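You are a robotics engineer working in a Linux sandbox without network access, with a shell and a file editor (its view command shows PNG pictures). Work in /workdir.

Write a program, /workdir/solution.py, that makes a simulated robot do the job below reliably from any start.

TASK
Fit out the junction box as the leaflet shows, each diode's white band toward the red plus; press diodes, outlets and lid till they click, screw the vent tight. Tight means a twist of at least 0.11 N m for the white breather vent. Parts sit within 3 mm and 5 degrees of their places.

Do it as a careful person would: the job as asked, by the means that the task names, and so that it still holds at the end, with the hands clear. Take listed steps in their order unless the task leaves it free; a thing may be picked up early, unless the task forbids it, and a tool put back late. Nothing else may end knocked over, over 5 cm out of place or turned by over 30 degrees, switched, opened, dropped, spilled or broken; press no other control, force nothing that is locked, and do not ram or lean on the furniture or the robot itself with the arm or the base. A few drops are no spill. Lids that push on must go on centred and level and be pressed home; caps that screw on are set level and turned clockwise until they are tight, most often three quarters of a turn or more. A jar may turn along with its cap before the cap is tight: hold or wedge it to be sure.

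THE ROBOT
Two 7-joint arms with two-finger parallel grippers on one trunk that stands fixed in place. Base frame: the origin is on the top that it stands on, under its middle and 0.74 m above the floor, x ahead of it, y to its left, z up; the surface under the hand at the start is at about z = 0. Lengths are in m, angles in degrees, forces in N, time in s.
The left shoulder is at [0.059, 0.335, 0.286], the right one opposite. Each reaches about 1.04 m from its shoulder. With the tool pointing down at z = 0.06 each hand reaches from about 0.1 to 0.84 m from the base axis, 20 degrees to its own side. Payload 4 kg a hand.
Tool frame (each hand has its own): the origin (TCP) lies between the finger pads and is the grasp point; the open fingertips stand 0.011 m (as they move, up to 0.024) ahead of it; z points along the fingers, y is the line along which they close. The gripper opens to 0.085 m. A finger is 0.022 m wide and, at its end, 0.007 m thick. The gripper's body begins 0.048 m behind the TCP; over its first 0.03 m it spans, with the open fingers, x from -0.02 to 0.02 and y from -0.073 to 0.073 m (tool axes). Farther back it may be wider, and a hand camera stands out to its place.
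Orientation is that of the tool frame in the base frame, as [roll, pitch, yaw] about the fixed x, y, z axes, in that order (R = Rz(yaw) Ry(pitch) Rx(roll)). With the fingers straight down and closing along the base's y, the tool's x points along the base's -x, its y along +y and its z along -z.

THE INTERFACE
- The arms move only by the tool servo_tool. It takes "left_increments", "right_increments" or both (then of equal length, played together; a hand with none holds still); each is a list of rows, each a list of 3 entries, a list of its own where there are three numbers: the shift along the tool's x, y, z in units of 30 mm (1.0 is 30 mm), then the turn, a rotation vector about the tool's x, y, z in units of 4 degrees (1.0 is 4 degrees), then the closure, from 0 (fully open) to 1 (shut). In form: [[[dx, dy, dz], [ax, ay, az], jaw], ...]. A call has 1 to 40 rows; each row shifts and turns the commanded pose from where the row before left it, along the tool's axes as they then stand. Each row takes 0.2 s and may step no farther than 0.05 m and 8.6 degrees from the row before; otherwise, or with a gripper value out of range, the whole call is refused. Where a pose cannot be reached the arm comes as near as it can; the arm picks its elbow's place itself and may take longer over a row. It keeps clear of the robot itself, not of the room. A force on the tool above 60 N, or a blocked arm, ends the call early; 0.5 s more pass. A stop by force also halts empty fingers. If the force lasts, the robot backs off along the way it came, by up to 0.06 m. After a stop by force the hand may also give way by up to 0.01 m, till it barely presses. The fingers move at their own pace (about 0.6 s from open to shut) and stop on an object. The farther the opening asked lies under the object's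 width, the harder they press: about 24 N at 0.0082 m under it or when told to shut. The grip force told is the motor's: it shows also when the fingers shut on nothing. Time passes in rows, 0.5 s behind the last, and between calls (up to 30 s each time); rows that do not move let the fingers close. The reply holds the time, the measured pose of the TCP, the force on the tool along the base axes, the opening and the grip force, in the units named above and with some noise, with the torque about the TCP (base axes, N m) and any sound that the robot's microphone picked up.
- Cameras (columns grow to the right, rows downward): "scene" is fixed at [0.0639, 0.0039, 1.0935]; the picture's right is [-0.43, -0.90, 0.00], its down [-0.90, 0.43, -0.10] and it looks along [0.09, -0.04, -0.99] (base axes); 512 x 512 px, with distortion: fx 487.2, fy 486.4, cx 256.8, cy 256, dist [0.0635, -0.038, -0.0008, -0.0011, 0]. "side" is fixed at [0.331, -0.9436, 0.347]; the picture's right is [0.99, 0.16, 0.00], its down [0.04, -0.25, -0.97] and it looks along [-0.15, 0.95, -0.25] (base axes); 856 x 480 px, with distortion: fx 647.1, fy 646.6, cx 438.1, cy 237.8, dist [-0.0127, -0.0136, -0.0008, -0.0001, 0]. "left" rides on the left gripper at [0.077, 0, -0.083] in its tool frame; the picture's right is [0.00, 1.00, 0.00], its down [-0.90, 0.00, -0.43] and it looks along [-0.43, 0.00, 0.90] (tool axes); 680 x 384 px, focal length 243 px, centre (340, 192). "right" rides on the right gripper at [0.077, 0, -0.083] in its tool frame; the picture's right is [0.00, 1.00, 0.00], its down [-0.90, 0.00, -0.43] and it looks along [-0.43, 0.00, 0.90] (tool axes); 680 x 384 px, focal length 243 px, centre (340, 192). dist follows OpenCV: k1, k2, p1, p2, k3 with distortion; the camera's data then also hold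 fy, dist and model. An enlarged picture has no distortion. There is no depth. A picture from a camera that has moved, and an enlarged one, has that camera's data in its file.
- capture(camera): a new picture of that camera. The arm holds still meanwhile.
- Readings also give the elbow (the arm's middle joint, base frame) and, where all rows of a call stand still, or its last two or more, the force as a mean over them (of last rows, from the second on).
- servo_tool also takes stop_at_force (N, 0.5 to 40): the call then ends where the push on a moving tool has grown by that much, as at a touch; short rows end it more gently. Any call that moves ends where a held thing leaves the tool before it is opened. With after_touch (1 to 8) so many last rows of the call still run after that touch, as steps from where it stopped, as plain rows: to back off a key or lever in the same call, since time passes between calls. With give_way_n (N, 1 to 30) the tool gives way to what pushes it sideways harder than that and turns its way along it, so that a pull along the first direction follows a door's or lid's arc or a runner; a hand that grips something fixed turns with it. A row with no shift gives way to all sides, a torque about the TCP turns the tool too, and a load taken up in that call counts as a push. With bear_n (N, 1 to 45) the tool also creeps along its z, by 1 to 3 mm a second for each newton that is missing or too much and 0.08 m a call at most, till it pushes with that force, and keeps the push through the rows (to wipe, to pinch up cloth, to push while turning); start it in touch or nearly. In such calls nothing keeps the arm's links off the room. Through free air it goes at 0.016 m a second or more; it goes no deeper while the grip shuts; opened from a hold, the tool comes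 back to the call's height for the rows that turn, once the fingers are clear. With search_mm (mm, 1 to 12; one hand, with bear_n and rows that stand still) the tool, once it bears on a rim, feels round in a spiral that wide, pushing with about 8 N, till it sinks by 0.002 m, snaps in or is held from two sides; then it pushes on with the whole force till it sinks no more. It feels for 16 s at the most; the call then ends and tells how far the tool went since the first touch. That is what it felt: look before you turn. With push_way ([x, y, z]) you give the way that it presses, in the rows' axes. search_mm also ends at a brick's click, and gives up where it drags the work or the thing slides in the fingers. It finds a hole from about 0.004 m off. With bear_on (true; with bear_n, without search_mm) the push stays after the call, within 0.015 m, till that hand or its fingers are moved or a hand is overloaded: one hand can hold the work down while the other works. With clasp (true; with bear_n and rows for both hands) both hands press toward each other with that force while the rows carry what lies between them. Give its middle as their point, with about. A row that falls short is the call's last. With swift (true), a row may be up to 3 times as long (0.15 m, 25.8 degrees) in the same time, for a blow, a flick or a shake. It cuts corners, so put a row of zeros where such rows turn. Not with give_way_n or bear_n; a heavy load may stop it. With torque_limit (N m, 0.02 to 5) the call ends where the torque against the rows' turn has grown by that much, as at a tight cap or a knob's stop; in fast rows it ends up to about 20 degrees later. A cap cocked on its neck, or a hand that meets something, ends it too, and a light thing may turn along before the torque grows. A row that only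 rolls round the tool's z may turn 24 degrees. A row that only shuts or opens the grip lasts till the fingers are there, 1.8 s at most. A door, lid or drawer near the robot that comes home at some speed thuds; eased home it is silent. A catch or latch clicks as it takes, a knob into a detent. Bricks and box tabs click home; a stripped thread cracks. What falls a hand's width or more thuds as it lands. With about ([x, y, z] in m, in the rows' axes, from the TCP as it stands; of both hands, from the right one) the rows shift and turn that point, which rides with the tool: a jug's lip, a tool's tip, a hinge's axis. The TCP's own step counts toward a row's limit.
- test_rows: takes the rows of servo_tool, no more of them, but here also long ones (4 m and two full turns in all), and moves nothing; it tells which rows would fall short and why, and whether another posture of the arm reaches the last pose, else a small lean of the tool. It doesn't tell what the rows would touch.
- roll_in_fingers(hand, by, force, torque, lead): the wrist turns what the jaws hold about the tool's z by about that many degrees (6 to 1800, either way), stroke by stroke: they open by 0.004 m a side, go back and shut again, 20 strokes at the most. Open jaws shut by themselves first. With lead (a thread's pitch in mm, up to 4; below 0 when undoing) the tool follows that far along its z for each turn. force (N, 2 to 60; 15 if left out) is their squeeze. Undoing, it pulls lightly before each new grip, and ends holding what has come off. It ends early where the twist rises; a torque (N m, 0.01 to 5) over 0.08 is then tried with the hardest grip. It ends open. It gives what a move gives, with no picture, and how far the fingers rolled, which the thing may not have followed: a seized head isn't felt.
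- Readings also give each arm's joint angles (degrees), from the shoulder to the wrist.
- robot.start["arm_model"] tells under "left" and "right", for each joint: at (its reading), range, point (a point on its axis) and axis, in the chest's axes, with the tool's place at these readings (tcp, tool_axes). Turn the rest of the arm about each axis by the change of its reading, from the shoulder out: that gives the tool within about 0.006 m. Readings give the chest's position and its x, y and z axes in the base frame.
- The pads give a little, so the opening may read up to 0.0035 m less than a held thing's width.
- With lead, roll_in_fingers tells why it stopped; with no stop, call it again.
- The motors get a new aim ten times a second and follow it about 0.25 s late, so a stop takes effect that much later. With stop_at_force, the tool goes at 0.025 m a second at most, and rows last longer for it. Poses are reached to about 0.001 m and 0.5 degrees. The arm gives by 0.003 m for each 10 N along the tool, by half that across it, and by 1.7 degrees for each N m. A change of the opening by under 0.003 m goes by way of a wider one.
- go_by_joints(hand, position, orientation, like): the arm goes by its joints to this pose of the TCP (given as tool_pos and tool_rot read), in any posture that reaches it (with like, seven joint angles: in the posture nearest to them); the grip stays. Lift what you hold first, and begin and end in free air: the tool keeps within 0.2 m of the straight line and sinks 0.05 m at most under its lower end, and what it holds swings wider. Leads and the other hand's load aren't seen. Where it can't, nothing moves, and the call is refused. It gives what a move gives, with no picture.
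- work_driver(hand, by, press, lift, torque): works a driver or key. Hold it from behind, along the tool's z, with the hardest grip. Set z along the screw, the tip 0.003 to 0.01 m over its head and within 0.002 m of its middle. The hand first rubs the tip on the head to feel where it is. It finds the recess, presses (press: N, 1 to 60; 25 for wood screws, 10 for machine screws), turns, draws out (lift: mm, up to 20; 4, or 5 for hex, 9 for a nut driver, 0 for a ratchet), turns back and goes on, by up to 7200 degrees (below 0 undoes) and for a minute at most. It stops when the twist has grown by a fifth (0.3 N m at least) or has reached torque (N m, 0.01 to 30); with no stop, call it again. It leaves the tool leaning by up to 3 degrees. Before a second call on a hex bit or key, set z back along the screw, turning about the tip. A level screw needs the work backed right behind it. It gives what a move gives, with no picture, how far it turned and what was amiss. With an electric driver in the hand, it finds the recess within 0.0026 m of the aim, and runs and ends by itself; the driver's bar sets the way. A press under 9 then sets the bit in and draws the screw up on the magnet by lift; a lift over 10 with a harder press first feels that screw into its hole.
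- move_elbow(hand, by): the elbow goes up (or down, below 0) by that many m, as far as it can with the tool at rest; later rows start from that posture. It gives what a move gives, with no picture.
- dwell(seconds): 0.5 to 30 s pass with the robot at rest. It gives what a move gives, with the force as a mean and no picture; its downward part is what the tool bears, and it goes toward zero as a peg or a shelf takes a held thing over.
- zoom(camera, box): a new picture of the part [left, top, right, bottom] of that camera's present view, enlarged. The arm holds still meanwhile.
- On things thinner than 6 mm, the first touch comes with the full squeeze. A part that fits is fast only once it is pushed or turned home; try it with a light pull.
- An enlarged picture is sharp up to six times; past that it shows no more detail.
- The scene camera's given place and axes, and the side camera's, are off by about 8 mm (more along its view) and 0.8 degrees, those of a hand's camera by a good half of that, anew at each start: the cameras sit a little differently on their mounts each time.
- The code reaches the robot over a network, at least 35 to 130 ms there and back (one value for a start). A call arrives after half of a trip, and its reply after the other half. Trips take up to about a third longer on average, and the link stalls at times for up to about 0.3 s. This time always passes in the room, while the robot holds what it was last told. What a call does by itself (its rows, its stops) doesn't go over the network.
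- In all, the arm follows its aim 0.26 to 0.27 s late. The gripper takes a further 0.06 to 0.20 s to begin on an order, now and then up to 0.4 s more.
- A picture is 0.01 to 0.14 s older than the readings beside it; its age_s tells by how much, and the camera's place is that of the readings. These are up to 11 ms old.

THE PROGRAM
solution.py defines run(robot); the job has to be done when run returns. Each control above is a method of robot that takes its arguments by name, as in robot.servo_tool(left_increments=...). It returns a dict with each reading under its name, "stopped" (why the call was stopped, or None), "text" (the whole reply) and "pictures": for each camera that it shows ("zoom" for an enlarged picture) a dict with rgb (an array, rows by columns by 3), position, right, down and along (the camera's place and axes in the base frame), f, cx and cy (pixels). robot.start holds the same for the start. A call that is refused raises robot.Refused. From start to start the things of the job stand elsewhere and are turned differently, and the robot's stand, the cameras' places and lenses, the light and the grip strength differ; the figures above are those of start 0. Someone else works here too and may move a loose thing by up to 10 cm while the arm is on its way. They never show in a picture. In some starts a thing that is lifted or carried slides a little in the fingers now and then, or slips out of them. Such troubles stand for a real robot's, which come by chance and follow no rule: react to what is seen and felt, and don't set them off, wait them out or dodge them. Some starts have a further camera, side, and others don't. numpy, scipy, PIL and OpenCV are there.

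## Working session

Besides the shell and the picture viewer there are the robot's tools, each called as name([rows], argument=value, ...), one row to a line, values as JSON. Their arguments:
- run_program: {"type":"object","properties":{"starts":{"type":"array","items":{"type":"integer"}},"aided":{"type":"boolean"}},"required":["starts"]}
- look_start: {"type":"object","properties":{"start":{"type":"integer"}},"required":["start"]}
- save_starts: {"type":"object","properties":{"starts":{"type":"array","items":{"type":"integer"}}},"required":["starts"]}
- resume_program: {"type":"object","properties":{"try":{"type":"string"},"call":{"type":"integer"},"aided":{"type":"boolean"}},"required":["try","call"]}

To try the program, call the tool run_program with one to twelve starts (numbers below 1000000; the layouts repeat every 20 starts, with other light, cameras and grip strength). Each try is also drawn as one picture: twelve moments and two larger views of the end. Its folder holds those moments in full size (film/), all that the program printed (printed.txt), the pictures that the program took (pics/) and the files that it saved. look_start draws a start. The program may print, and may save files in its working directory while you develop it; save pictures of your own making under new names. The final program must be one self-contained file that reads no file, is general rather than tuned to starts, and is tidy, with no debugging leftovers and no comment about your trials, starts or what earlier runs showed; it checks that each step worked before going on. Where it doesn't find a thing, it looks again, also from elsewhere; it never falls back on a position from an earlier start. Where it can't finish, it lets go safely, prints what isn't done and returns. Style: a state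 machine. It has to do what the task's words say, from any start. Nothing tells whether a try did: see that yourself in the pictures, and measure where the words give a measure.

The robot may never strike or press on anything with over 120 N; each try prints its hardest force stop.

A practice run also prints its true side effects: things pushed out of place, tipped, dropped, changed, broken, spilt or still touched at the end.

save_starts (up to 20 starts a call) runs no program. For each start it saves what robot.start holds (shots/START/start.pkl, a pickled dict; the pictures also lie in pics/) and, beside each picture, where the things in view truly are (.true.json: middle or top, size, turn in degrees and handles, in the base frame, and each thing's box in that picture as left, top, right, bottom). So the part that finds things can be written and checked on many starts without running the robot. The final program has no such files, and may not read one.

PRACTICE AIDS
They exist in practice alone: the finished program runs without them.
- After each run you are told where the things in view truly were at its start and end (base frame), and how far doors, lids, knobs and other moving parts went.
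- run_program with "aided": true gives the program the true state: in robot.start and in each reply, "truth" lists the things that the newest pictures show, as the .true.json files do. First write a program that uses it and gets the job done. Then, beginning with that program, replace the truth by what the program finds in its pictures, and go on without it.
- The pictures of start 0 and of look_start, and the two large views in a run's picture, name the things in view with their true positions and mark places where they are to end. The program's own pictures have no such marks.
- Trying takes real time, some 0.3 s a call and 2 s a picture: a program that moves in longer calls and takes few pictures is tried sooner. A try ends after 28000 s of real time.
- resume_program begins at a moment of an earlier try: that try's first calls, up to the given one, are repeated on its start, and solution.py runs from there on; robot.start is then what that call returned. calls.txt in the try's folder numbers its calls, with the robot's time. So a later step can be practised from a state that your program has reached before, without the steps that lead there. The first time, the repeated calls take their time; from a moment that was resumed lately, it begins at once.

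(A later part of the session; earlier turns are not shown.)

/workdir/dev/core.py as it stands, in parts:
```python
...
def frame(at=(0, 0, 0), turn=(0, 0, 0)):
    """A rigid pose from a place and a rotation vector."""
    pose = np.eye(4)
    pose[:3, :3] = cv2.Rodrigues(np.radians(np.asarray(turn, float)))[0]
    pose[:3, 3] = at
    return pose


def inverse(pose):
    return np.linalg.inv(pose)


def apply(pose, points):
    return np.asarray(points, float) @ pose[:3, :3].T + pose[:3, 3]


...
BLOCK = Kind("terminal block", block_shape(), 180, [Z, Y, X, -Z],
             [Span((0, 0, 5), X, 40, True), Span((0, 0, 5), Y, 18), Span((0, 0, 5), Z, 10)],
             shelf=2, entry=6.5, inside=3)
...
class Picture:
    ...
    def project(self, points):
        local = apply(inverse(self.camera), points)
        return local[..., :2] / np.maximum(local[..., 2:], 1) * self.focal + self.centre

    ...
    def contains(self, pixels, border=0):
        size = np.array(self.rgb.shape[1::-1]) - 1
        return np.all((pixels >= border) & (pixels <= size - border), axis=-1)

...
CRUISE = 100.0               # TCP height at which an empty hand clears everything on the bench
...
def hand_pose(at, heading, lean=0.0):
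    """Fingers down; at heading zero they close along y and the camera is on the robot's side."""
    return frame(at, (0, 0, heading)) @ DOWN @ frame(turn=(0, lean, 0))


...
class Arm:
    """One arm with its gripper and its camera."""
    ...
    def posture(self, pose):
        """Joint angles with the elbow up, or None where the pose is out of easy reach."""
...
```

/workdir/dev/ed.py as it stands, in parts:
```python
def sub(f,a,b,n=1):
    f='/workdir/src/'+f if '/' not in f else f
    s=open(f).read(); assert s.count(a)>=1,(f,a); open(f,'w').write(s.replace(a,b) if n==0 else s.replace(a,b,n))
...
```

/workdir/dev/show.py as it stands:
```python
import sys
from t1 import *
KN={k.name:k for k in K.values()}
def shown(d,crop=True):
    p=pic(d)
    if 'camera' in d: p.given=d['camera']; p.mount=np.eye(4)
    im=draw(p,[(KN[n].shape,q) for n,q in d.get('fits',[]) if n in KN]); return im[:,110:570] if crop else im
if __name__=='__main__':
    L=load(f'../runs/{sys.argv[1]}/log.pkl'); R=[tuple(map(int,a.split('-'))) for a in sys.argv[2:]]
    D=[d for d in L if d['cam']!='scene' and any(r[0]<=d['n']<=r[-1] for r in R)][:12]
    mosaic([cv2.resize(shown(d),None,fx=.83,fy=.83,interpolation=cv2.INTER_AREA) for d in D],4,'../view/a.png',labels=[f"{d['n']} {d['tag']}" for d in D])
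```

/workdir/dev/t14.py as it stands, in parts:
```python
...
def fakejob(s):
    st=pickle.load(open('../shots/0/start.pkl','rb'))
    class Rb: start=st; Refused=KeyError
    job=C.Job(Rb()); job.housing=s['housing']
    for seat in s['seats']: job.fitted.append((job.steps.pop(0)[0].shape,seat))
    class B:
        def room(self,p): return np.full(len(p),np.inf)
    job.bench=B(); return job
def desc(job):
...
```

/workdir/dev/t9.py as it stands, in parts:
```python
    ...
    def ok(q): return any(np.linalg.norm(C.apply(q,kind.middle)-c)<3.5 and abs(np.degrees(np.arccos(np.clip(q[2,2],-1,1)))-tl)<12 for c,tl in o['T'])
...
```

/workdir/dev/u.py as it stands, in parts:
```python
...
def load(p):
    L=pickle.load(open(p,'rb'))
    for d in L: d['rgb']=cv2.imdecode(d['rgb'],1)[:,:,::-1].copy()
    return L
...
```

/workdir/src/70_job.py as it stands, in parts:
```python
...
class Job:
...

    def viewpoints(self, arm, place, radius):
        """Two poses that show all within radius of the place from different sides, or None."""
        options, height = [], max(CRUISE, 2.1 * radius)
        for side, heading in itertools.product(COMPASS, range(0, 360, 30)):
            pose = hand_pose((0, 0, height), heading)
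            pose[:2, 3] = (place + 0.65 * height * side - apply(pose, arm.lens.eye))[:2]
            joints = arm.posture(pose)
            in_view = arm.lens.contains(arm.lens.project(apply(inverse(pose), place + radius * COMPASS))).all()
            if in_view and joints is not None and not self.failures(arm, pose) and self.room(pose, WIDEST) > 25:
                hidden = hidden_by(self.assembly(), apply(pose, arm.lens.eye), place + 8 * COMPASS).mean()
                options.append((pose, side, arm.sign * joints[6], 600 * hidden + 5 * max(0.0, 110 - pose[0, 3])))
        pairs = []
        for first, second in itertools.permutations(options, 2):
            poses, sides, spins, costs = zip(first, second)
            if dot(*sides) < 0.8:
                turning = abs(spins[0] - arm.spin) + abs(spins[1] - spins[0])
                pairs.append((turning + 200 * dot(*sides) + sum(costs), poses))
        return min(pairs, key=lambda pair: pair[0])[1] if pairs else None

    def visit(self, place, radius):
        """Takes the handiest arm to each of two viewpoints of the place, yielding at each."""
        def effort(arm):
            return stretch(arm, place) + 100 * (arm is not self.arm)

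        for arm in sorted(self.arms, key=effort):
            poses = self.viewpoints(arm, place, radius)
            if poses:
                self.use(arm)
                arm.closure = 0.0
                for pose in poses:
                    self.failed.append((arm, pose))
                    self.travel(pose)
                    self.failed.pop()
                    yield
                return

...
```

```bash
cd /workdir; cat dev/trace.py dev/watch.py dev/e7.py dev/tr.sh dev/ed.py dev/show2.py dev/t14.py; dev/tr.sh runs/022_start39 200 | head -80
```

```text
import pickle as _pk, time as _tm
class Tap:
    """dev only: logs calls and keeps pictures"""
    def __init__(s, robot, verbose=True):
        s._r = robot; s.start = robot.start; s.Refused = robot.Refused; s.log = []; s.tag = ''; s.n = 0; s.t0 = _tm.time(); s.v = verbose; s.truth = robot.start.get('truth'); s.last = robot.start; s.lines = []
    def say(s, *a):
        s.lines.append(' '.join(str(np.round(x, 2).tolist()) if isinstance(x, (np.ndarray, np.floating, float)) else str(x) for x in a))
    def __getattr__(s, name):
        f = getattr(s._r, name)
        def g(**kw):
            if _tm.time()-s.t0 > 3600: raise TimeoutError('dev cap')
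            r = f(**kw); s.n += 1
            s.truth = r.get('truth', s.truth)
            for k, v in r['pictures'].items():
                d = dict(v); d['rgb'] = cv2.imencode('.jpg', np.asarray(v['rgb'])[:, :, ::-1], [cv2.IMWRITE_JPEG_QUALITY, 97, cv2.IMWRITE_JPEG_SAMPLING_FACTOR, 0x111111])[1]
                d.update(tag=s.tag, cam=kw.get('camera'), n=s.n, truth=r.get('truth'), read={a: b for a, b in s.last.items() if a.startswith(('left_', 'right_'))}); s.log.append(d)
            if 'time' in r:
                s.last = r
                h = kw.get('hand') or ('left' if 'left_increments' in kw else 'right')
                txt = ' | '.join(l for l in r['text'].split('\n') if (l.split(':')[0] not in s.start or l.startswith('stopped')) and not l.startswith(('right joints', 'left joints', 'stops so far')))
                opt = {k: v for k, v in kw.items() if 'incr' not in k and k not in ('hand', 'position', 'orientation', 'like')}
                s.say(' #%d' % s.n, r['time'], '' if name == 'servo_tool' else name, h[0], opt or '', (np.array(r[h+'_tool_pos'])*1000).round(1), 'F', r[h+'_ft_force'], 'M', r[h+'_moment'], 'w', round(r[h+'_gripper_width']*1000, 1), r[h+'_gripper_force'], txt.replace("the force on the tool changed by as much as was asked; the commanded pose now lies on the row's line, as far along as the tool got", 'TOUCH'))
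            elif name == 'test_rows' and 'short' in r['text']: s.say(' #%d' % s.n, r['text'], s.last['left_joint angles'], s.last['right_joint angles'])
            return r
        return g
    def save(s):
        _pk.dump(s.log, open('log.pkl', 'wb')); open('trace.txt', 'w').write('\n'.join(s.lines)+'\n'); print('real %.0f s' % (_tm.time()-s.t0))
_fit, _locate, _rummage = fit, locate, rummage
def _err(a, b): d = inverse(b) @ a; return np.r_[d[:3, 3], turn_of(d)]
_KINDS = (HOUSING, BLOCK, DIODE, RED_OUTLET, BLUE_OUTLET, LID, VENT)
RESUME = None
def watched(robot, cls=None):
    global fit, locate, rummage
    R = Tap(robot); depth = [0]
    def fit(pictures, shape, pose, *a, **k):
        q = _fit(pictures, shape, pose, *a, **k)
        if not depth[0] and R.tag != 'calibrate':
            name = ([k.name for k in _KINDS if k.shape is shape]+['other'])[0]
            R.log[-1].setdefault('fits', []).append((name, q)); R.log[-1]['camera'] = pictures[-1].camera
            R.say('   fit', name, _err(q, pose), agreement(pictures[-1], shape, q))
        return q
    def locate(pictures, kind, *a, **k):
        depth[0] += 1; r = _locate(pictures, kind, *a, **k); depth[0] -= 1
        if len(pictures) > 1:
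            R.say('   locate', kind.name, [(round(float(m), 2), p[:3, 3].round(1).tolist(), p[2, :3].round(2).tolist()) for m, p in r[:2]])
            for d, p in zip(R.log[-len(pictures):], pictures):
                d['camera'] = p.camera; d['place'] = a[1]
                if r: d.setdefault('fits', []).append((kind.name, r[0][1]))
        return r
    def rummage(pictures, kind, *a, **k):
        depth[0] += 1; r = _rummage(pictures, kind, *a, **k); depth[0] -= 1
        R.say('   rummage #%d' % R.n, kind.name, round(a[1]), [(round(float(m), 2), apply(p, kind.middle).round().tolist(), p[2, :3].round(2).tolist()) for m, p in r[:2]])
        for d, p in zip(R.log[-len(pictures):], pictures):
            d['camera'] = p.camera; d['place'] = a[0]; d['rum'] = (kind.name, a[0], a[1], r[:1])
            if r: d['fits'] = [(kind.name, r[0][1])]
        return r
    job = (cls or Job)(R); R.snaps = {}
    def wrap(name):
        f = getattr(job, name)
        def g():
            R.tag = name; R.say('==', name.upper(), job.kind.name if job.steps else '', 'call', R.n, 'cpu %.0f' % _tm.process_time())
            R.snaps[R.n] = _pk.loads(_pk.dumps(dict(state=name, done=len(job.fitted), seats=[s for _, s in job.fitted], arm=job.arm.name, grip=job.grip and vars(job.grip),
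                arms=[(a.mount, a.lens.given, a.closure) for a in job.arms], **{k: getattr(job, k) for k in ('housing', 'held', 'seat', 'part', 'last_seen', 'scene_mount')})))
            try: return f()
            except (Setback, R.Refused) as e: R.say('!! SETBACK', e); raise
            finally:
                if name == 'nudge': R.say('   drag', job.drags[-1])
                if name == 'pick' and job.grip: R.say('   grip', job.arm.name, job.grip.width, job.grip.opening, job.grip.cost, job.grip.next_up)
        setattr(job, name, g)
    for s in State:
        if s is not State.DONE: wrap(s.name.lower())
    off = job.off_seat; last = [0]
    def off_seat():
        o = off()
        if last[0] != R.n: R.say('   off', _err(o, np.eye(4))); last[0] = R.n
        return o
    job.off_seat = off_seat
    return R, job
def run(robot):
    R, job = watched(robot)
    try: job.run()
    finally: R.save(); _pk.dump(R.snaps, open('snaps.pkl', 'wb'))
class J(Job):
    dropped = set()
    def carry(self):
        k = len(self.steps); seed = int(abs(self.robot.start['pictures']['scene']['position'][2])*1e5)
        if k in self.dropped or k not in np.random.default_rng(seed).permutation(np.arange(1, 12))[:4]: return Job.carry(self)
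        self.dropped.add(k)
        arm, kind, R = self.arm, self.kind, self.robot
        dice = np.random.default_rng(seed + k)
        at = np.r_[dice.uniform(-55, 35), dice.uniform(-65, 65), 0]
        seat = self.seat.copy(); seat[:3, 3] = at + (0, 0, 62 if kind is VENT else 46)
        if kind is LID: seat[:2, 3] *= 0.7
        self.bring(self.housing @ seat @ frame(turn=(0, 0, dice.uniform(-35, 35))))
        arm.open_to(85); arm.rise(20); arm.open_to(0)
        R.say('   DROPPED at', at); print('drop', kind.name)
        raise Setback('on purpose')
def run(robot):
    R, job = watched(robot, J)
    try: job.run()
    finally: R.save(); _pk.dump(R.snaps, open('snaps.pkl', 'wb'))
#!/bin/bash
# compact trace: only lines with contact, stop texts, and notes
grep -vE "^ #[0-9]+ [0-9.]+  [lr] (\{'stop_at_force': [0-9.]+\})? \[.*w [0-9.]+ [0-9.]+ $" "$1/trace.txt" | sed -E "s/ M \[[^]]*\]//; s/(left|right)_mean force: \[[^]]*\]( \| )?//g; s/, .push_way.: \[[^]]*\]//; s/\{'//g; s/'//g; s/, / /g; s/\(right hand\)|\(left hand\)//; s/stop_at_force/saf/" | cut -c1-${2:-210}
def sub(f,a,b,n=1):
    f='/workdir/src/'+f if '/' not in f else f
    s=open(f).read(); assert s.count(a)>=1,(f,a); open(f,'w').write(s.replace(a,b) if n==0 else s.replace(a,b,n))
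def block(f,a,b,new):
    f='/workdir/src/'+f if '/' not in f else f
    s=open(f).read(); i=s.index(a); j=s.index(b,i) if b else len(s); open(f,'w').write(s[:i]+new+s[j:])
import sys
from show import *
ims=[];lab=[]
for a in sys.argv[1:]:
    run,ns=a.split(':'); L=pickle.load(open(f'../runs/{run}/log.pkl','rb'))
    for n in ns.split(','):
        d=min((d for d in L if d['cam']!='scene'),key=lambda d:abs(d['n']-int(n))); d=dict(d); d['rgb']=cv2.imdecode(d['rgb'],1)[:,:,::-1].copy()
        ims.append(cv2.resize(shown(d),None,fx=.83,fy=.83,interpolation=cv2.INTER_AREA)); lab.append(f"{run.split('start')[1]}:{d['n']} {d['tag']}")
mosaic(ims,4,'../view/a.png',labels=lab)
"""offline grip/drag planning on stored stray cases"""
from t9 import *
def fakejob(s):
    st=pickle.load(open('../shots/0/start.pkl','rb'))
    class Rb: start=st; Refused=KeyError
    job=C.Job(Rb()); job.housing=s['housing']
    for seat in s['seats']: job.fitted.append((job.steps.pop(0)[0].shape,seat))
    class B:
        def room(self,p): return np.full(len(p),np.inf)
    job.bench=B(); return job
def desc(job):
    t=time.process_time(); ch=job.choose_grip(); t=time.process_time()-t
    loc=C.apply(C.inverse(job.housing)@job.part,job.kind.middle).round()
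    if ch:
        a,g,seat=ch; tool=job.part@g.pose
        return f"{job.kind.name[:5]} {loc} up {job.part[2,:3].round(1)} t {t:.0f} {a.name} w {g.width} o {g.opening} c {g.cost:.0f} scant {C.scantness(job.kind,g)} next {g.next_up if g.next_up is None else g.next_up.round(1)} tight {job.tightness(g):.0f} lean {np.degrees(np.arccos(-tool[2,2])):.0f}"
    try:
        t2=time.process_time(); top,st=job.choose_drag(); a,tool=job.choose_touch(top,st); d=f"drag {job.drags[-1].round()} {C.heading_of(st[-1]):.0f} t {time.process_time()-t2:.0f}"
    except C.Setback as e: d='NO DRAG'
    return f"{job.kind.name[:5]} {loc} up {job.part[2,:3].round(1)} t {t:.0f} NO GRIP {d}"
if __name__=='__main__':
    O={cid(o):o for o in cases()}; seen=[]
    for r in pickle.load(open('t9_close.pkl','rb')):
        if not r['near']: continue
        q=r['S'][0][1]; o=O[r['id']]; c=C.apply(q,KN[o['name']].middle)
        if any(np.linalg.norm(c-x)<3 for x in seen): continue
        seen.append(c); job=fakejob(o['s']); job.part=q; print(r['id'],desc(job),flush=True)
== SURVEY terminal block call 0 cpu 1
 #2 2.7  l  [189.4 647.5 227.5] F [-0.7 0.4 -0.4] w 85.0 0.0 
 #3 3.5 move_elbow l by: 0.3} [189.6 647.5 227.6] F [-0.5 0.4 0.4] w 85.0 0.1 left hand out of reach approached as far as the arm can: row 1
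 #5 9.2  r  [188.9 -650.4 227.7] F [0.4 -0.6 -0.2] w 85.3 0.0 
 #6 10.6 move_elbow r by: 0.3} [189.0 -650.2 227.9] F [-0.9 0.5 -0.4] w 85.3 0.1 right hand out of reach approached as far as the arm can: row 1
== CALIBRATE terminal block call 15 cpu 9
 #18 28.7  l  [421.4 45.7 111.5] F [0.0 0.6 -0.4] w 85.0 0.0 
 #21 32.3  l  [350.1 93.7 210.4] F [-0.7 -1.3 -0.3] w 85.0 0.1 
 #24 39.3  l  [331.7 73.0 210.2] F [0.3 0.1 -0.5] w 85.0 0.0 
 #27 43.1  l  [384.4 1.1 109.9] F [0.1 0.5 -0.8] w 85.0 0.0 
 #30 51.3  l  [190.3 650.3 230.0] F [0.9 -0.3 -0.3] w 85.0 0.0 
 #31 52.2 move_elbow l by: 0.3} [190.5 650.2 230.0] F [0.2 0.1 -0.2] w 85.0 0.0 left hand out of reach approached as far as the arm can: row 1
 #33 57.9  r  [389.5 36.0 111.2] F [1.1 0.5 0.7] w 85.3 0.1 
 #36 61.7  r  [334.5 -32.5 209.8] F [0.3 -0.7 0.2] w 85.3 0.0 
 #39 68.7  r  [353.3 -59.0 209.2] F [0.2 0.6 -0.7] w 85.3 0.0 
 #42 72.3  r  [427.6 -4.3 111.5] F [0.1 0.3 0.1] w 85.3 0.0 
== FIND terminal block call 43 cpu 24
 #45 79.9  r  [406.5 235.2 99.3] F [-0.9 -0.8 0.6] w 85.3 0.0 
 #48 82.2  r  [341.8 122.5 99.9] F [-0.7 0.0 -0.1] w 85.3 0.1 
   locate terminal block [(0.63 [307.3 211.6 -0.0] [0.0 -0.01 1.0]) (0.11 [311.7 203.9 9.0] [0.0 1.0 0.02])]
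== PICK terminal block call 49 cpu 27
 #51 86.7  r  [306.1 210.4 80.1] F [-0.4 0.7 0.5] w 51.6 0.1 
   fit terminal block [0.26 0.11 -0.04 0.55 0.01 0.12] 0.95
   fit terminal block [-0.35 -0.25 -0.04 0.26 0.08 0.03] 0.94
   fit terminal block [0.11 0.12 0.01 -0.03 -0.01 -0.08] 0.92
 #57 92.4  r  [306.9 212.1 24.8] F [0.2 0.0 0.2] w 39.9 34.5 
   fit terminal block [-0.25 0.03 0.01 0.27 -0.0 0.12] 0.97
   grip right 40 52 0.0 None
== CARRY terminal block call 59 cpu 28
 #61 96.7  r  [383.9 60.1 70.8] F [-0.4 -0.3 -0.4] w 39.9 35.4 
   fit terminal block [-0.04 -0.0 0.03 -0.22 0.06 -0.03] 0.97
   fit housing [-0.21 -0.08 0.0 0.0 0.0 0.02] 0.76
   off [-0.24 -0.83 8.47 0.11 0.1 -0.09]
   off [-0.14 0.27 8.37 0.11 0.1 -0.09]
== INSERT terminal block call 65 cpu 28
 #67 103.9  r bear_n: 6} [384.4 59.9 34.6] F [-0.5 -1.5 7.0] w 39.9 34.6 
   off [0.44 0.41 -0.23 0.21 -0.1 -0.09]
 #68 105.5  r  [384.3 59.7 34.5] F [-0.1 1.1 0.8] w 47.5 0.1 
== CHECK terminal block call 69 cpu 28
   fit terminal block [0.44 0.29 -0.04 -0.07 0.0 -0.25] 0.97
== FIND terminal block call 70 cpu 28
 #72 112.3  r  [249.9 233.0 99.7] F [-0.1 -0.3 0.2] w 85.3 0.0 
 #75 114.8  r  [187.8 174.8 98.9] F [-0.2 0.0 0.8] w 85.3 0.0 
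   locate terminal block [(0.73 [156.4 263.0 -0.1] [-0.0 0.0 1.0]) (0.1 [161.0 272.0 9.0] [0.0 1.0 -0.0])]
== PICK terminal block call 76 cpu 31
 #78 119.9  r  [156.7 256.1 81.6] F [0.7 -0.5 -0.6] w 52.3 0.1 
   fit terminal block [-0.01 -1.02 -0.04 -3.32 -0.01 -0.08] 0.99
   fit terminal block [-0.09 -0.1 -0.03 -1.46 -0.09 -0.22] 0.71
   fit terminal block [0.23 0.74 0.12 2.32 -0.14 0.52] 0.92
 #84 125.7  r  [155.6 257.2 28.8] F [-0.7 -0.1 -0.5] w 40.0 34.4 
   fit terminal block [-0.33 0.53 -0.05 3.08 0.21 -0.17] 0.95
   grip right 40 52 24.0 None
== CARRY terminal block call 86 cpu 32
 #88 131.8  r  [384.5 26.5 74.7] F [0.0 -0.3 0.2] w 40.0 34.7 
   fit terminal block [-0.01 0.0 -0.01 0.02 -0.04 -0.01] 0.97
   fit housing [0.26 0.36 0.0 0.0 0.0 -0.03] 0.78
   off [-0.72 0.97 9.14 0.05 0.23 0.0]
   off [-0.82 -0.43 9.04 0.05 0.23 0.0]
   off [-0.03 1.07 8.93 0.05 -0.34 0.01]
   off [-0.12 -0.23 8.84 0.05 0.23 0.0]
== INSERT terminal block call 94 cpu 32
 #95 139.4  r saf: 4} [384.7 27.9 39.0] F [0.3 0.5 0.1] w 40.0 34.4 stopped in row 9 : TOUCH
 #96 141.1  r bear_n: 6} [384.7 28.0 38.9] F [-0.8 -0.7 4.3] w 40.0 34.8 
   off [0.34 0.32 -0.16 0.15 0.13 -0.03]
 #97 142.7  r  [384.7 27.9 38.9] F [-0.9 0.7 0.2] w 48.2 0.2 
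== CHECK terminal block call 98 cpu 32
   fit terminal block [0.51 0.16 -0.01 -0.08 0.05 0.01] 0.77
== FIND terminal block call 99 cpu 32
 #101 149.4  r  [430.2 -134.9 99.1] F [-0.3 -0.1 -0.6] w 85.3 0.0 
 #104 151.7  r  [503.1 -189.2 102.2] F [1.1 0.3 0.6] w 85.3 0.0 
   locate terminal block [(0.65 [479.6 -89.3 0.3] [-0.0 -0.03 1.0]) (0.11 [489.8 -82.0 9.0] [0.01 1.0 0.02])]
== PICK terminal block call 105 cpu 36
 #107 154.9  r  [479.5 -90.0 80.0] F [-0.7 0.4 -0.9] w 52.3 0.2 
   fit terminal block [-0.02 0.41 -0.07 0.84 -0.1 -0.02] 0.87
   fit terminal block [-0.07 -0.0 -0.06 0.22 -0.0 -0.05] 0.86
   fit terminal block [-0.01 -0.05 -0.04 0.14 -0.01 -0.04] 0.94
 #113 160.4  r  [479.6 -89.4 24.8] F [-1.2 0.6 0.2] w 40.1 35.0 
   fit terminal block [0.27 0.02 -0.03 -0.08 0.07 0.01] 0.98
   grip right 40 52 0.0 None
== CARRY terminal block call 115 cpu 36
```

```bash
cd /workdir; dev/tr.sh runs/022_start39 170 | sed -n 80,200p | grep -vE "fit|off" | head -90; ls runs/022_start39 runs/022_start39/pics | head -40; ls shots/19/pics
```

```text
== CARRY terminal block call 115 cpu 36
 #117 164.9  r  [385.0 7.1 70.6] F [-0.1 -0.4 -0.5] w 40.1 34.6 
== INSERT terminal block call 121 cpu 36
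 #122 170.5  r saf: 4} [384.7 7.9 34.8] F [-0.1 -0.2 0.6] w 40.1 34.7 stopped in row 9 : TOUCH
 #123 172.3  r bear_n: 6} [384.7 7.9 34.7] F [-1.1 -1.7 4.0] w 40.1 34.8 
 #124 174.1  r  [384.7 7.9 34.7] F [-0.2 -0.1 -0.2] w 48.7 0.1 
== CHECK terminal block call 125 cpu 36
== FIND terminal block call 126 cpu 36
 #128 184.2  r  [188.6 -651.3 229.1] F [0.0 0.4 0.2] w 48.7 0.1 
 #129 185.0 move_elbow r by: 0.3} [188.7 -651.2 229.2] F [-0.2 -0.1 0.1] w 48.7 0.0 right hand out of reach approached as far as the arm can: row 1
 #140 203.5  r  [204.8 35.6 101.3] F [0.0 -0.4 -0.3] w 85.3 0.1 
 #143 205.6  r  [289.2 55.7 100.8] F [0.2 0.3 0.5] w 85.3 0.0 
   locate terminal block [(0.14 [245.9 100.5 10.0] [0.0 -0.0 -1.0]) (0.11 [230.4 99.6 20.0] [1.0 -0.01 -0.02])]
   rummage #144 terminal block 30 [(-0.8 [200.0 69.0 6.0] [0.0 1.0 0.0]) (-0.81 [200.0 69.0 6.0] [1.0 0.0 0.0])]
 #146 220.9  r  [189.4 -649.9 228.4] F [0.4 0.9 0.0] w 85.3 0.1 
 #147 222.4 move_elbow r by: 0.3} [189.3 -650.0 228.5] F [0.0 0.0 0.3] w 85.3 0.1 right hand out of reach approached as far as the arm can: row 1
 #149 226.8  l  [372.8 142.3 98.7] F [-0.3 0.4 -0.3] w 85.0 0.0 
 #152 229.1  l  [435.1 82.6 103.9] F [1.1 0.3 -0.5] w 85.0 0.1 
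   locate terminal block []
   rummage #153 terminal block 30 [(-0.51 [413.0 122.0 6.0] [0.12 0.99 0.04]) (-0.52 [414.0 123.0 6.0] [0.1 1.0 -0.0])]
 #155 240.2  l  [309.0 126.0 218.8] F [-0.6 0.1 -0.3] w 85.0 0.0 
 #158 243.1  l  [312.5 -84.9 221.6] F [-0.5 0.1 0.2] w 85.0 0.1 
   locate terminal block []
   rummage #159 terminal block 90 [(-0.0 [373.0 20.0 0.0] [0.09 0.95 -0.29]) (-0.01 [377.0 23.0 0.0] [-0.23 0.97 -0.04])]
 #161 275.0  l  [233.2 -104.8 218.6] F [-0.2 0.5 0.2] w 85.0 0.1 
 #164 277.7  l  [291.9 125.7 220.3] F [-0.4 0.6 0.0] w 85.0 0.0 
   locate terminal block [(0.1 [233.5 97.6 19.9] [1.0 0.0 -0.01])]
 #167 281.3  l  [359.9 -48.6 220.7] F [-0.2 0.4 0.2] w 85.0 0.1 
 #170 284.2  l  [175.5 -156.1 221.5] F [0.4 0.7 0.6] w 85.0 0.0 
   locate terminal block []
 #173 288.3  l  [190.3 101.8 219.4] F [0.1 0.5 0.3] w 85.0 0.1 
 #176 291.6  l  [295.5 284.5 218.1] F [0.3 -0.1 -0.1] w 85.0 0.0 
   locate terminal block [(0.1 [231.3 94.2 20.0] [1.0 -0.0 -0.01]) (0.09 [241.3 108.8 10.0] [-0.0 0.0 -1.0])]
 #179 297.1  l  [357.7 -209.2 222.2] F [-0.9 -0.2 -0.6] w 85.0 0.0 
 #182 301.5  l  [243.0 -210.2 221.2] F [0.4 0.0 0.3] w 85.0 0.1 
   locate terminal block []
 #185 306.9  l  [262.0 243.4 219.4] F [-0.5 -1.7 0.1] w 85.0 0.1 
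 #188 310.2  l  [295.1 445.7 220.0] F [-0.5 0.0 0.1] w 85.0 0.0 
   locate terminal block [(0.08 [364.2 389.5 0.0] [-0.0 0.0 1.0])]
 #191 313.7  l  [233.2 584.5 220.6] F [0.0 -0.3 -0.8] w 85.0 0.2 
 #194 317.2  l  [233.1 376.8 220.2] F [1.3 0.1 0.0] w 85.0 0.0 
   locate terminal block [(0.28 [347.2 545.9 9.8] [-0.03 -0.01 -1.0]) (0.27 [363.2 415.2 9.0] [0.0 1.0 0.06])]
 #197 321.4  l  [299.6 387.3 99.6] F [0.3 -0.6 0.0] w 85.0 0.0 
 #200 324.9  l  [303.3 442.5 100.3] F [-0.4 0.3 0.5] w 85.0 0.0 
   locate terminal block []
   rummage #201 terminal block 30 [(-0.16 [362.0 428.0 23.0] [0.93 -0.36 -0.01]) (-0.18 [361.0 436.0 20.0] [0.63 -0.78 -0.04])]
 #203 339.4  l  [252.5 -57.8 219.5] F [-0.3 -0.6 0.0] w 85.0 0.1 
 #206 342.8  l  [145.6 125.1 220.0] F [-0.2 -0.7 0.0] w 85.0 0.0 
   locate terminal block []
 #208 345.0  l  [145.7 125.0 220.1] F [0.5 0.1 -0.5] w 85.0 0.1 
 #210 347.8 move_elbow l by: 0.3} [172.8 59.9 220.0] F [-0.3 -0.4 0.1] w 85.0 0.1 left hand out of reach approached as far as the arm can: row 1
 #212 350.8  l  [251.9 -219.5 219.3] F [-0.4 0.7 -0.2] w 85.0 0.1 
 #215 354.5  l  [204.4 -53.9 220.5] F [0.4 0.2 -0.2] w 85.0 0.0 
   locate terminal block []
 #218 362.4  l  [190.7 650.4 229.9] F [0.2 -0.7 -0.2] w 85.0 0.1 
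 #219 363.2 move_elbow l by: 0.3} [190.6 650.3 230.0] F [-0.1 -0.4 0.3] w 85.0 0.0 left hand out of reach approached as far as the arm can: row 1
 #221 370.6  r  [252.7 221.1 218.4] F [1.3 0.1 0.1] w 85.3 0.1 
 #224 374.4  r  [204.6 55.6 221.8] F [0.5 0.1 -0.1] w 85.3 0.0 
   locate terminal block [(0.07 [229.2 85.8 10.0] [0.0 0.0 -1.0])]
 #227 379.8  r  [143.8 -193.7 220.9] F [-0.1 -0.2 0.0] w 85.3 0.0 
 #229 380.9  r  [144.0 -193.5 220.9] F [0.0 1.1 -0.2] w 85.3 0.1 
 #231 384.4 move_elbow r by: 0.3} [212.9 -84.7 222.3] F [0.5 0.4 -0.4] w 85.3 0.2 right hand out of reach approached as far as the arm can: row 1
 #233 390.0  r  [198.6 -430.8 218.4] F [0.0 0.8 0.6] w 85.3 0.0 
   locate terminal block []
 #236 394.0  r  [191.0 -651.6 230.3] F [0.1 1.0 0.1] w 85.3 0.0 
 #237 394.9 move_elbow r by: 0.3} [191.1 -651.6 230.2] F [-0.2 -0.4 -0.3] w 85.3 0.1 right hand out of reach approached as far as the arm can: row 1
 #239 401.7  l  [143.3 195.6 221.2] F [0.3 -0.5 -0.3] w 85.0 0.1 
 #241 402.7  l  [143.6 195.6 221.3] F [-0.5 0.4 -0.8] w 85.0 0.1 
 #243 405.1 move_elbow l by: 0.3} [213.4 82.6 220.7] F [-0.2 -0.6 0.3] w 85.0 0.0 left hand out of reach approached as far as the arm can: row 1
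 #245 410.8  l  [198.2 431.6 218.6] F [-0.3 -0.3 -0.1] w 85.0 0.1 
   locate terminal block [(0.58 [176.8 366.6 0.1] [-0.02 0.0 1.0]) (0.2 [188.7 365.8 9.2] [0.03 1.0 0.01])]
 #248 415.5  l  [136.6 604.9 221.4] F [0.0 0.9 -0.6] w 85.0 0.1 
 #251 419.8  l  [212.1 432.2 221.6] F [0.0 -0.4 1.5] w 85.0 0.1 
   locate terminal block [(0.04 [191.4 407.9 20.0] [1.0 0.01 0.0])]
 #254 425.4  l  [401.1 109.2 216.9] F [0.4 -0.8 -0.1] w 85.0 0.0 
 #257 428.3  l  [585.8 4.4 221.4] F [-0.2 -0.6 -1.0] w 85.0 0.1 
   locate terminal block []
 #260 435.2  l  [190.7 650.3 228.2] F [-1.0 -0.2 -0.2] w 85.0 0.1 
 #261 436.1 move_elbow l by: 0.3} [190.9 650.1 228.3] F [-0.2 0.2 0.1] w 85.0 0.0 left hand out of reach approached as far as the arm can: row 1
 #263 440.3  r  [338.3 -163.6 221.0] F [-0.8 0.1 0.6] w 85.3 0.0 
 #266 443.1  r  [519.4 -273.1 221.4] F [1.2 -0.1 0.5] w 85.3 0.1 
   locate terminal block [(0.11 [552.5 -176.5 10.0] [-0.0 -0.0 -1.0])]
 #269 448.6  r  [189.3 -650.2 232.8] F [-0.1 0.2 0.0] w 85.3 0.0 
 #270 449.4 move_elbow r by: 0.3} [189.5 -650.0 232.9] F [0.0 -0.1 -0.5] w 85.3 0.1 right hand out of reach approached as far as the arm can: row 1
 #272 453.6  l  [335.4 166.9 222.7] F [-1.5 -0.1 -0.8] w 85.0 0.1 
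 #275 456.5  l  [519.4 268.2 220.6] F [0.3 -1.0 -0.3] w 85.0 0.0 
   locate terminal block [(0.16 [545.4 234.5 10.0] [-0.0 -0.0 -1.0])]
 #278 462.0  l  [189.6 650.4 228.7] F [0.4 -0.8 0.1] w 85.0 0.0 
 #279 462.9 move_elbow l by: 0.3} [189.8 650.2 228.7] F [-0.7 0.0 0.5] w 85.0 0.0 left hand out of reach approached as far as the arm can: row 1
 #281 466.9  r  [396.5 -216.2 219.8] F [-0.5 0.2 -0.1] w 85.3 0.1 
runs/022_start39:
calls.txt
film
film.png
log.pkl
pics
printed.txt
snaps.pkl
solution.py
trace.txt

runs/022_start39/pics:
000_left.json
000_left.png
000_right.json
000_right.png
000_scene.json
000_scene.png
000_side.json
000_side.png
008_zoom.json
008_zoom.png
009_zoom.json
009_zoom.png
010_zoom.json
010_zoom.png
011_zoom.json
011_zoom.png
012_zoom.json
012_zoom.png
013_zoom.json
013_zoom.png
014_zoom.json
014_zoom.png
015_zoom.json
015_zoom.png
016_zoom.json
016_zoom.png
022_zoom.json
022_zoom.png
000_left.json
000_left.png
000_left.true.json
000_right.json
000_right.png
000_right.true.json
000_scene.json
000_scene.png
000_scene.true.json
000_side.json
000_side.png
000_side.true.json
```

View /workdir/shots/19/pics/000_scene.png

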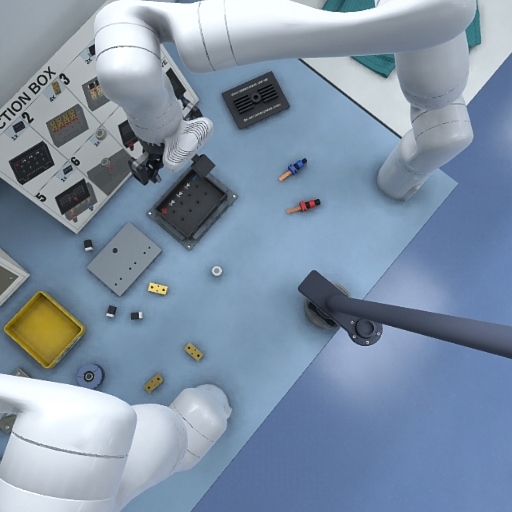

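```bash
cd /workdir/dev; cat t12.py; cat > q.py <<'E'
from t14 import *
S=pickle.load(open('../runs/022_start39/snaps.pkl','rb')); s=S[126]
job=fakejob(s); job.arms=[C.Arm(type('R',(),dict(start=pickle.load(open('../shots/19/start.pkl','rb')))),n) for n in ('left','right')]; job.arm=job.arms[0]
print([a.shoulder for a in job.arms])
p=np.array([176.8,366.6,5])
for a in job.arms: print(a.name, job.viewpoints(a,p,C.BLOCK.radius+18))
import json
print([t for t in json.load(open('../shots/19/pics/000_scene.true.json')) if 'block' in str(t)] if isinstance(json.load(open('../shots/19/pics/000_scene.true.json')),list) else json.load(open('../shots/19/pics/000_scene.true.json')))
E
OMP_NUM_THREADS=1 python3 q.py | cut -c1-1500; OMP_NUM_THREADS=1 python3 t12.py 022_start39
```

```text
from show import *
def scene(run):
    L=[d for d in pickle.load(open(f'../runs/{run}/log.pkl','rb')) if d['cam']=='scene'][:9]
    for d in L: d['rgb']=cv2.imdecode(d['rgb'],1)[:,:,::-1].copy()
    w=dict(L[4]); sc=179/512; w.update(f=L[4]['f']*sc,cx=166+L[4]['cx']*sc,cy=166+L[4]['cy']*sc,rgb=np.zeros((512,512,3)))
    class R:
        start={'pictures':{'scene':w}}; it=iter(L)
        def zoom(self,**k): return {'pictures':{'zoom':next(self.it)}}
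    S=pickle.load(open(f'../runs/{run}/snaps.pkl','rb')); s=[S[k] for k in sorted(S) if S[k]['state']=='find'][0]
    return C.overview(R(),s['scene_mount']),s
if __name__=='__main__':
    ims=[]
    for run in sys.argv[1:]:
        p,s=scene(run); b=C.Bench(p,s['housing']); pa=b.gaps.patch
        G=C.square(np.array([300,0,0.]),400,2); im=C.sample(p.rgb,p.project(G))[:,:,::-1].astype(np.uint8); h=b.heights.at(G)
        for lv,col in((1,(0,255,0)),(100,(0,255,255)),(200,(0,0,255))): cv2.drawContours(im,cv2.findContours((h>lv).astype(np.uint8),1,1)[0],-1,col,1)
        im=np.ascontiguousarray(im.transpose(1,0,2)[::-1,::-1])[150:650,20:780]
        for y in range(-700,701,100): cv2.putText(im,str(y),(380-y//2-10,495),0,.35,(0,0,255))
        for x in range(-100,801,100): cv2.putText(im,str(x),(0,400-x//2+3),0,.35,(0,0,255))
        ims.append(im)
    mosaic(ims,2,'../view/a.png',labels=sys.argv[1:])
[array([ 60.1, 330.3, 285.9]), array([  60.1, -329.7,  285.9])]
left None
right None
{'time_s': 0.0, 'things': [{'name': 'brass terminal block', 'centre': [0.157, 0.263, 0.005], 'size': [0.018, 0.04, 0.01], 'yaw': -89.0, 'tilt': 0, 'foot_top_z': [0.0, 0.01], 'box': [184, 343, 204, 361]}, {'name': 'brass terminal block', 'centre': [0.48, -0.09, 0.005], 'size': [0.018, 0.04, 0.01], 'yaw': 45.0, 'tilt': 0, 'foot_top_z': [0.0, 0.01]}, {'name': 'brass terminal block', 'centre': [0.308, 0.212, 0.005], 'size': [0.018, 0.04, 0.01], 'yaw': 117.0, 'tilt': 0, 'foot_top_z': [0.0, 0.01], 'box': [148, 282, 169, 295]}, {'name': 'brass terminal block', 'centre': [0.178, 0.367, 0.005], 'size': [0.018, 0.04, 0.01], 'yaw': -7.0, 'tilt': 0, 'foot_top_z': [0.0, 0.01], 'box': [144, 373, 164, 393]}, {'name': 'bypass diode', 'centre': [0.349, 0.313, 0.01], 'size': [0.023, 0.014, 0.019], 'yaw': -65.0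, 'tilt': 0, 'foot_top_z': [0.0, 0.019], 'box': [106, 305, 116, 317]}, {'name': 'bypass diode', 'centre': [0.488, 0.239, 0.01], 'size': [0.023, 0.014, 0.019], 'yaw': -36.0, 'tilt': 0, 'foot_top_z': [0.0, 0.019], 'box': [83, 239, 93, 251]}, {'name': 'bypass diode', 'centre': [0.302, 0.285, 0.01], 'size': [0.023, 0.014, 0.019], 'yaw': 47.0, 'tilt': 0, 'foot_top_z': [0.0, 0.019], 'box': [131, 312, 143, 320]}, {'name': 'red cable outlet', 'centre': [0.183, -0.14, 0.01], 'size': [0.022, 0.078, 0.02], 'yaw': -32.0, 'tilt': 0, 'foot_top_z': [0.0, 0.02], 'box': [286, 199, 320, 213]}, {'name': 'blue cable outlet', 'centre': [0.257, -0.192, 0.01], 'size': [0.022, 0.078, 0.02], 'yaw': -12.0, 'tilt':
```

View /workdir/view/a.png

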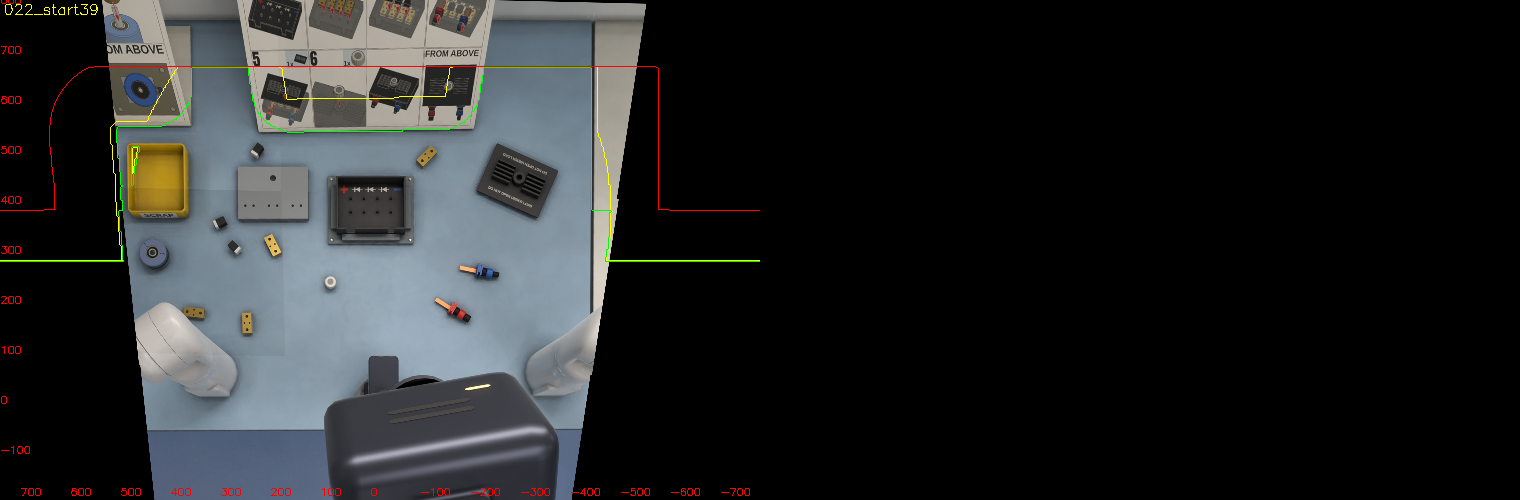

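```bash
cd /workdir/dev; cat > q.py <<'E'
from t14 import *
import itertools
S=pickle.load(open('../runs/022_start39/snaps.pkl','rb')); s=S[126]
job=fakejob(s); job.arms=[C.Arm(type('R',(),dict(start=pickle.load(open('../shots/19/start.pkl','rb')))),n) for n in ('left','right')]; job.arm=job.arms[0]
p=np.array([176.8,366.6,5]); radius=C.BLOCK.radius+18
for arm in job.arms:
  for height in (100,130,160):
    n=[0,0,0,0]; ok=[]
    for k,(side, heading) in enumerate(itertools.product(C.COMPASS, range(0, 360, 30))):
        pose = C.hand_pose((0, 0, height), heading)
        pose[:2, 3] = (p + 0.65 * height * side - C.apply(pose, arm.lens.eye))[:2]
        joints = arm.posture(pose)
        in_view = arm.lens.contains(arm.lens.project(C.apply(C.inverse(pose), p + radius * C.COMPASS))).all()
        n[0]+=in_view; n[1]+=in_view and joints is not None
        if in_view and joints is not None: ok.append((k//12,heading,round(job.room(pose,85))))
    print(arm.name,height,n,ok)
job.part=C.frame((176.8,366.6,0),(0,0,83)); print(desc(job))
E
OMP_NUM_THREADS=1 python3 q.py | cut -c1-1500
```

```text
left 100 [np.int64(60), np.int64(0), 0, 0] []
left 130 [np.int64(84), np.int64(6), 0, 0] [(0, 90, 104), (1, 300, 100), (2, 330, 114), (3, 0, 85), (10, 30, 79), (11, 60, 110)]
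left 160 [np.int64(84), np.int64(20), 0, 0] [(0, 90, 120), (0, 120, 77), (0, 270, 92), (1, 120, 96), (1, 150, 58), (1, 270, 75), (1, 300, 116), (2, 150, 62), (2, 300, 82), (2, 330, 131), (3, 0, 100), (3, 330, 84), (4, 0, 62), (4, 30, 58), (9, 0, 51), (10, 30, 94), (10, 60, 83), (11, 60, 128), (11, 90, 84), (11, 240, 55)]
right 100 [np.int64(60), np.int64(0), 0, 0] []
right 130 [np.int64(84), np.int64(0), 0, 0] []
right 160 [np.int64(84), np.int64(1), 0, 0] [(0, 270, 91)]
termi [-201.  347.    5.] up [0. 0. 1.] t 1 left w 40 o 52 c 34 scant 0 next None tight 0 lean 34
```

```bash
cd /workdir; cat > /tmp/e.py <<'E'
from ed import *
sub('70_job.py','''    def viewpoints(self, arm, place, radius):
        """Two poses that show all within radius of the place from different sides, or None."""
        options, height = [], max(CRUISE, 2.1 * radius)
''','''    def viewpoints(self, arm, place, radius, height):
        """Two poses at that height that show all within radius of the place from different sides, or None."""
        options = []
''')
sub('70_job.py','''        for arm in sorted(self.arms, key=effort):
            poses = self.viewpoints(arm, place, radius)
''','''        for rise, arm in itertools.product((0, 35, 70), sorted(self.arms, key=effort)):
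            poses = self.viewpoints(arm, place, radius, max(CRUISE, 2.1 * radius) + rise)
''')
E
PYTHONPATH=/workdir/dev python3 /tmp/e.py; dev/build.sh dev/trace.py dev/watch.py; cd dev; cat > t15.py <<'E'
from t14 import *
import json, itertools
pts=[]
for n in range(20):
    for cam in ('scene','side','left','right'):
        try: T=json.load(open(f'../shots/{n}/pics/000_{cam}.true.json'))['things']
        except Exception: continue
        for t in T:
            if any(k in t['name'] for k in('terminal block','bypass diode','cable outlet','vent','lid')) and 'centre' in t: pts.append((n,t['name'][:14],round(t['centre'][0]*1000),round(t['centre'][1]*1000)))
pts=sorted(set(pts)); P=np.array([p[2:] for p in pts]); print(len(P),P.min(0),P.max(0))
d=np.hypot(P[:,0]-60,abs(P[:,1])-332); print([ (pts[i],round(d[i])) for i in np.argsort(d)[:12]])
d=np.hypot(P[:,0],P[:,1]); print([ (pts[i],round(d[i])) for i in np.argsort(d)[:8]],[ (pts[i],round(d[i])) for i in np.argsort(-d)[:8]])
print([pts[i] for i in np.argsort(P[:,0])[:8]])
S=pickle.load(open('../runs/022_start39/snaps.pkl','rb')); s=S[126]
job=fakejob(s)
for x in range(600,39,-40):
    row=''
    for y in range(520,-1,-40):
        p=np.array([x,y,5.]); c='.'
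        for rise,arm in itertools.product((0,35,70),job.arms):
            if job.viewpoints(arm,p,C.BLOCK.radius+18,100+rise): c=str(rise//35); break
        row+=c+' '
    print(x,row,flush=True)
E
OMP_NUM_THREADS=1 timeout 550 python3 t15.py | cut -c1-1500
```

```text
220 [  49 -413] [532 379]
[((17, 'blue cable out', 141, -288), 92), ((9, 'blue cable out', 92, -233), 104), ((16, 'brass terminal', 54, -216), 116), ((11, 'blue cable out', 97, -221), 117), ((19, 'brass terminal', 157, 263), 119), ((18, 'red cable outl', 144, -246), 120), ((13, 'bypass diode', 178, 300), 122), ((19, 'brass terminal', 178, 367), 123), ((13, 'blue cable out', 157, -256), 123), ((0, 'blue cable out', 80, -208), 126), ((0, 'brass terminal', 157, 243), 132), ((12, 'brass terminal', 115, 206), 137)]
[((7, 'red cable outl', 93, -31), 98), ((4, 'brass terminal', 105, 20), 107), ((17, 'bypass diode', 101, 51), 113), ((2, 'bypass diode', 106, -56), 120), ((12, 'brass terminal', 116, 51), 127), ((3, 'brass terminal', 129, -30), 132), ((5, 'brass terminal', 132, 13), 133), ((1, 'blue cable out', 49, -143), 151)] [((13, 'white breather', 532, 285), 604), ((13, 'brass terminal', 484, 337), 590), ((14, 'red cable outl', 416, -413), 586), ((18, 'finned lid', 420, -397), 578), ((4, 'finned lid', 427, -349), 551), ((19, 'bypass diode', 488, 239), 543), ((5, 'red cable outl', 381, -386), 542), ((7, 'finned lid', 376, -387), 540)]
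[(1, 'blue cable out', 49, -143), (16, 'brass terminal', 54, -216), (0, 'blue cable out', 80, -208), (9, 'bypass diode', 83, 180), (9, 'blue cable out', 92, -233), (7, 'red cable outl', 93, -31), (11, 'blue cable out', 97, -221), (17, 'bypass diode', 101, 51)]
600 0 0 0 0 0 0 0 0 0 0 0 0 0 0 
560 0 0 0 0 0 0 0 0 0 0 0 0 0 0 
520 0 0 0 0 0 0 0 0 0 0 0 0 0 0 
480 0 0 0 0 0 0 0 0 0 0 0 0 0 0 
440 0 0 0 0 0 0 0 0 0 0 0 0 0 0 
400 0 0 0 0 0 0 0 0 0 0 0 0 0 0 
360 0 0 0 0 0 0 0 0 0 0 0 0 0 0 
320 0 0 0 0 0 0 0 0 0 0 0 0 0 0 
280 0 0 0 0 0 0 0 0 0 0 0 0 0 0 
240 0 0 0 0 0 0 0 0 0 0 0 0 0 0 
200 0 0 0 0 0 0 0 0 0 0 0 0 0 0 
160 0 0 0 1 1 1 0 0 0 0 0 0 0 0 
120 0 0 1 1 2 2 1 0 0 0 0 0 0 0 
80 0 0 1 2 . . 1 0 0 0 0 0 0 0 
40 0 0 1 2 . 1 0 0 0 0 0 0 0 1 
```

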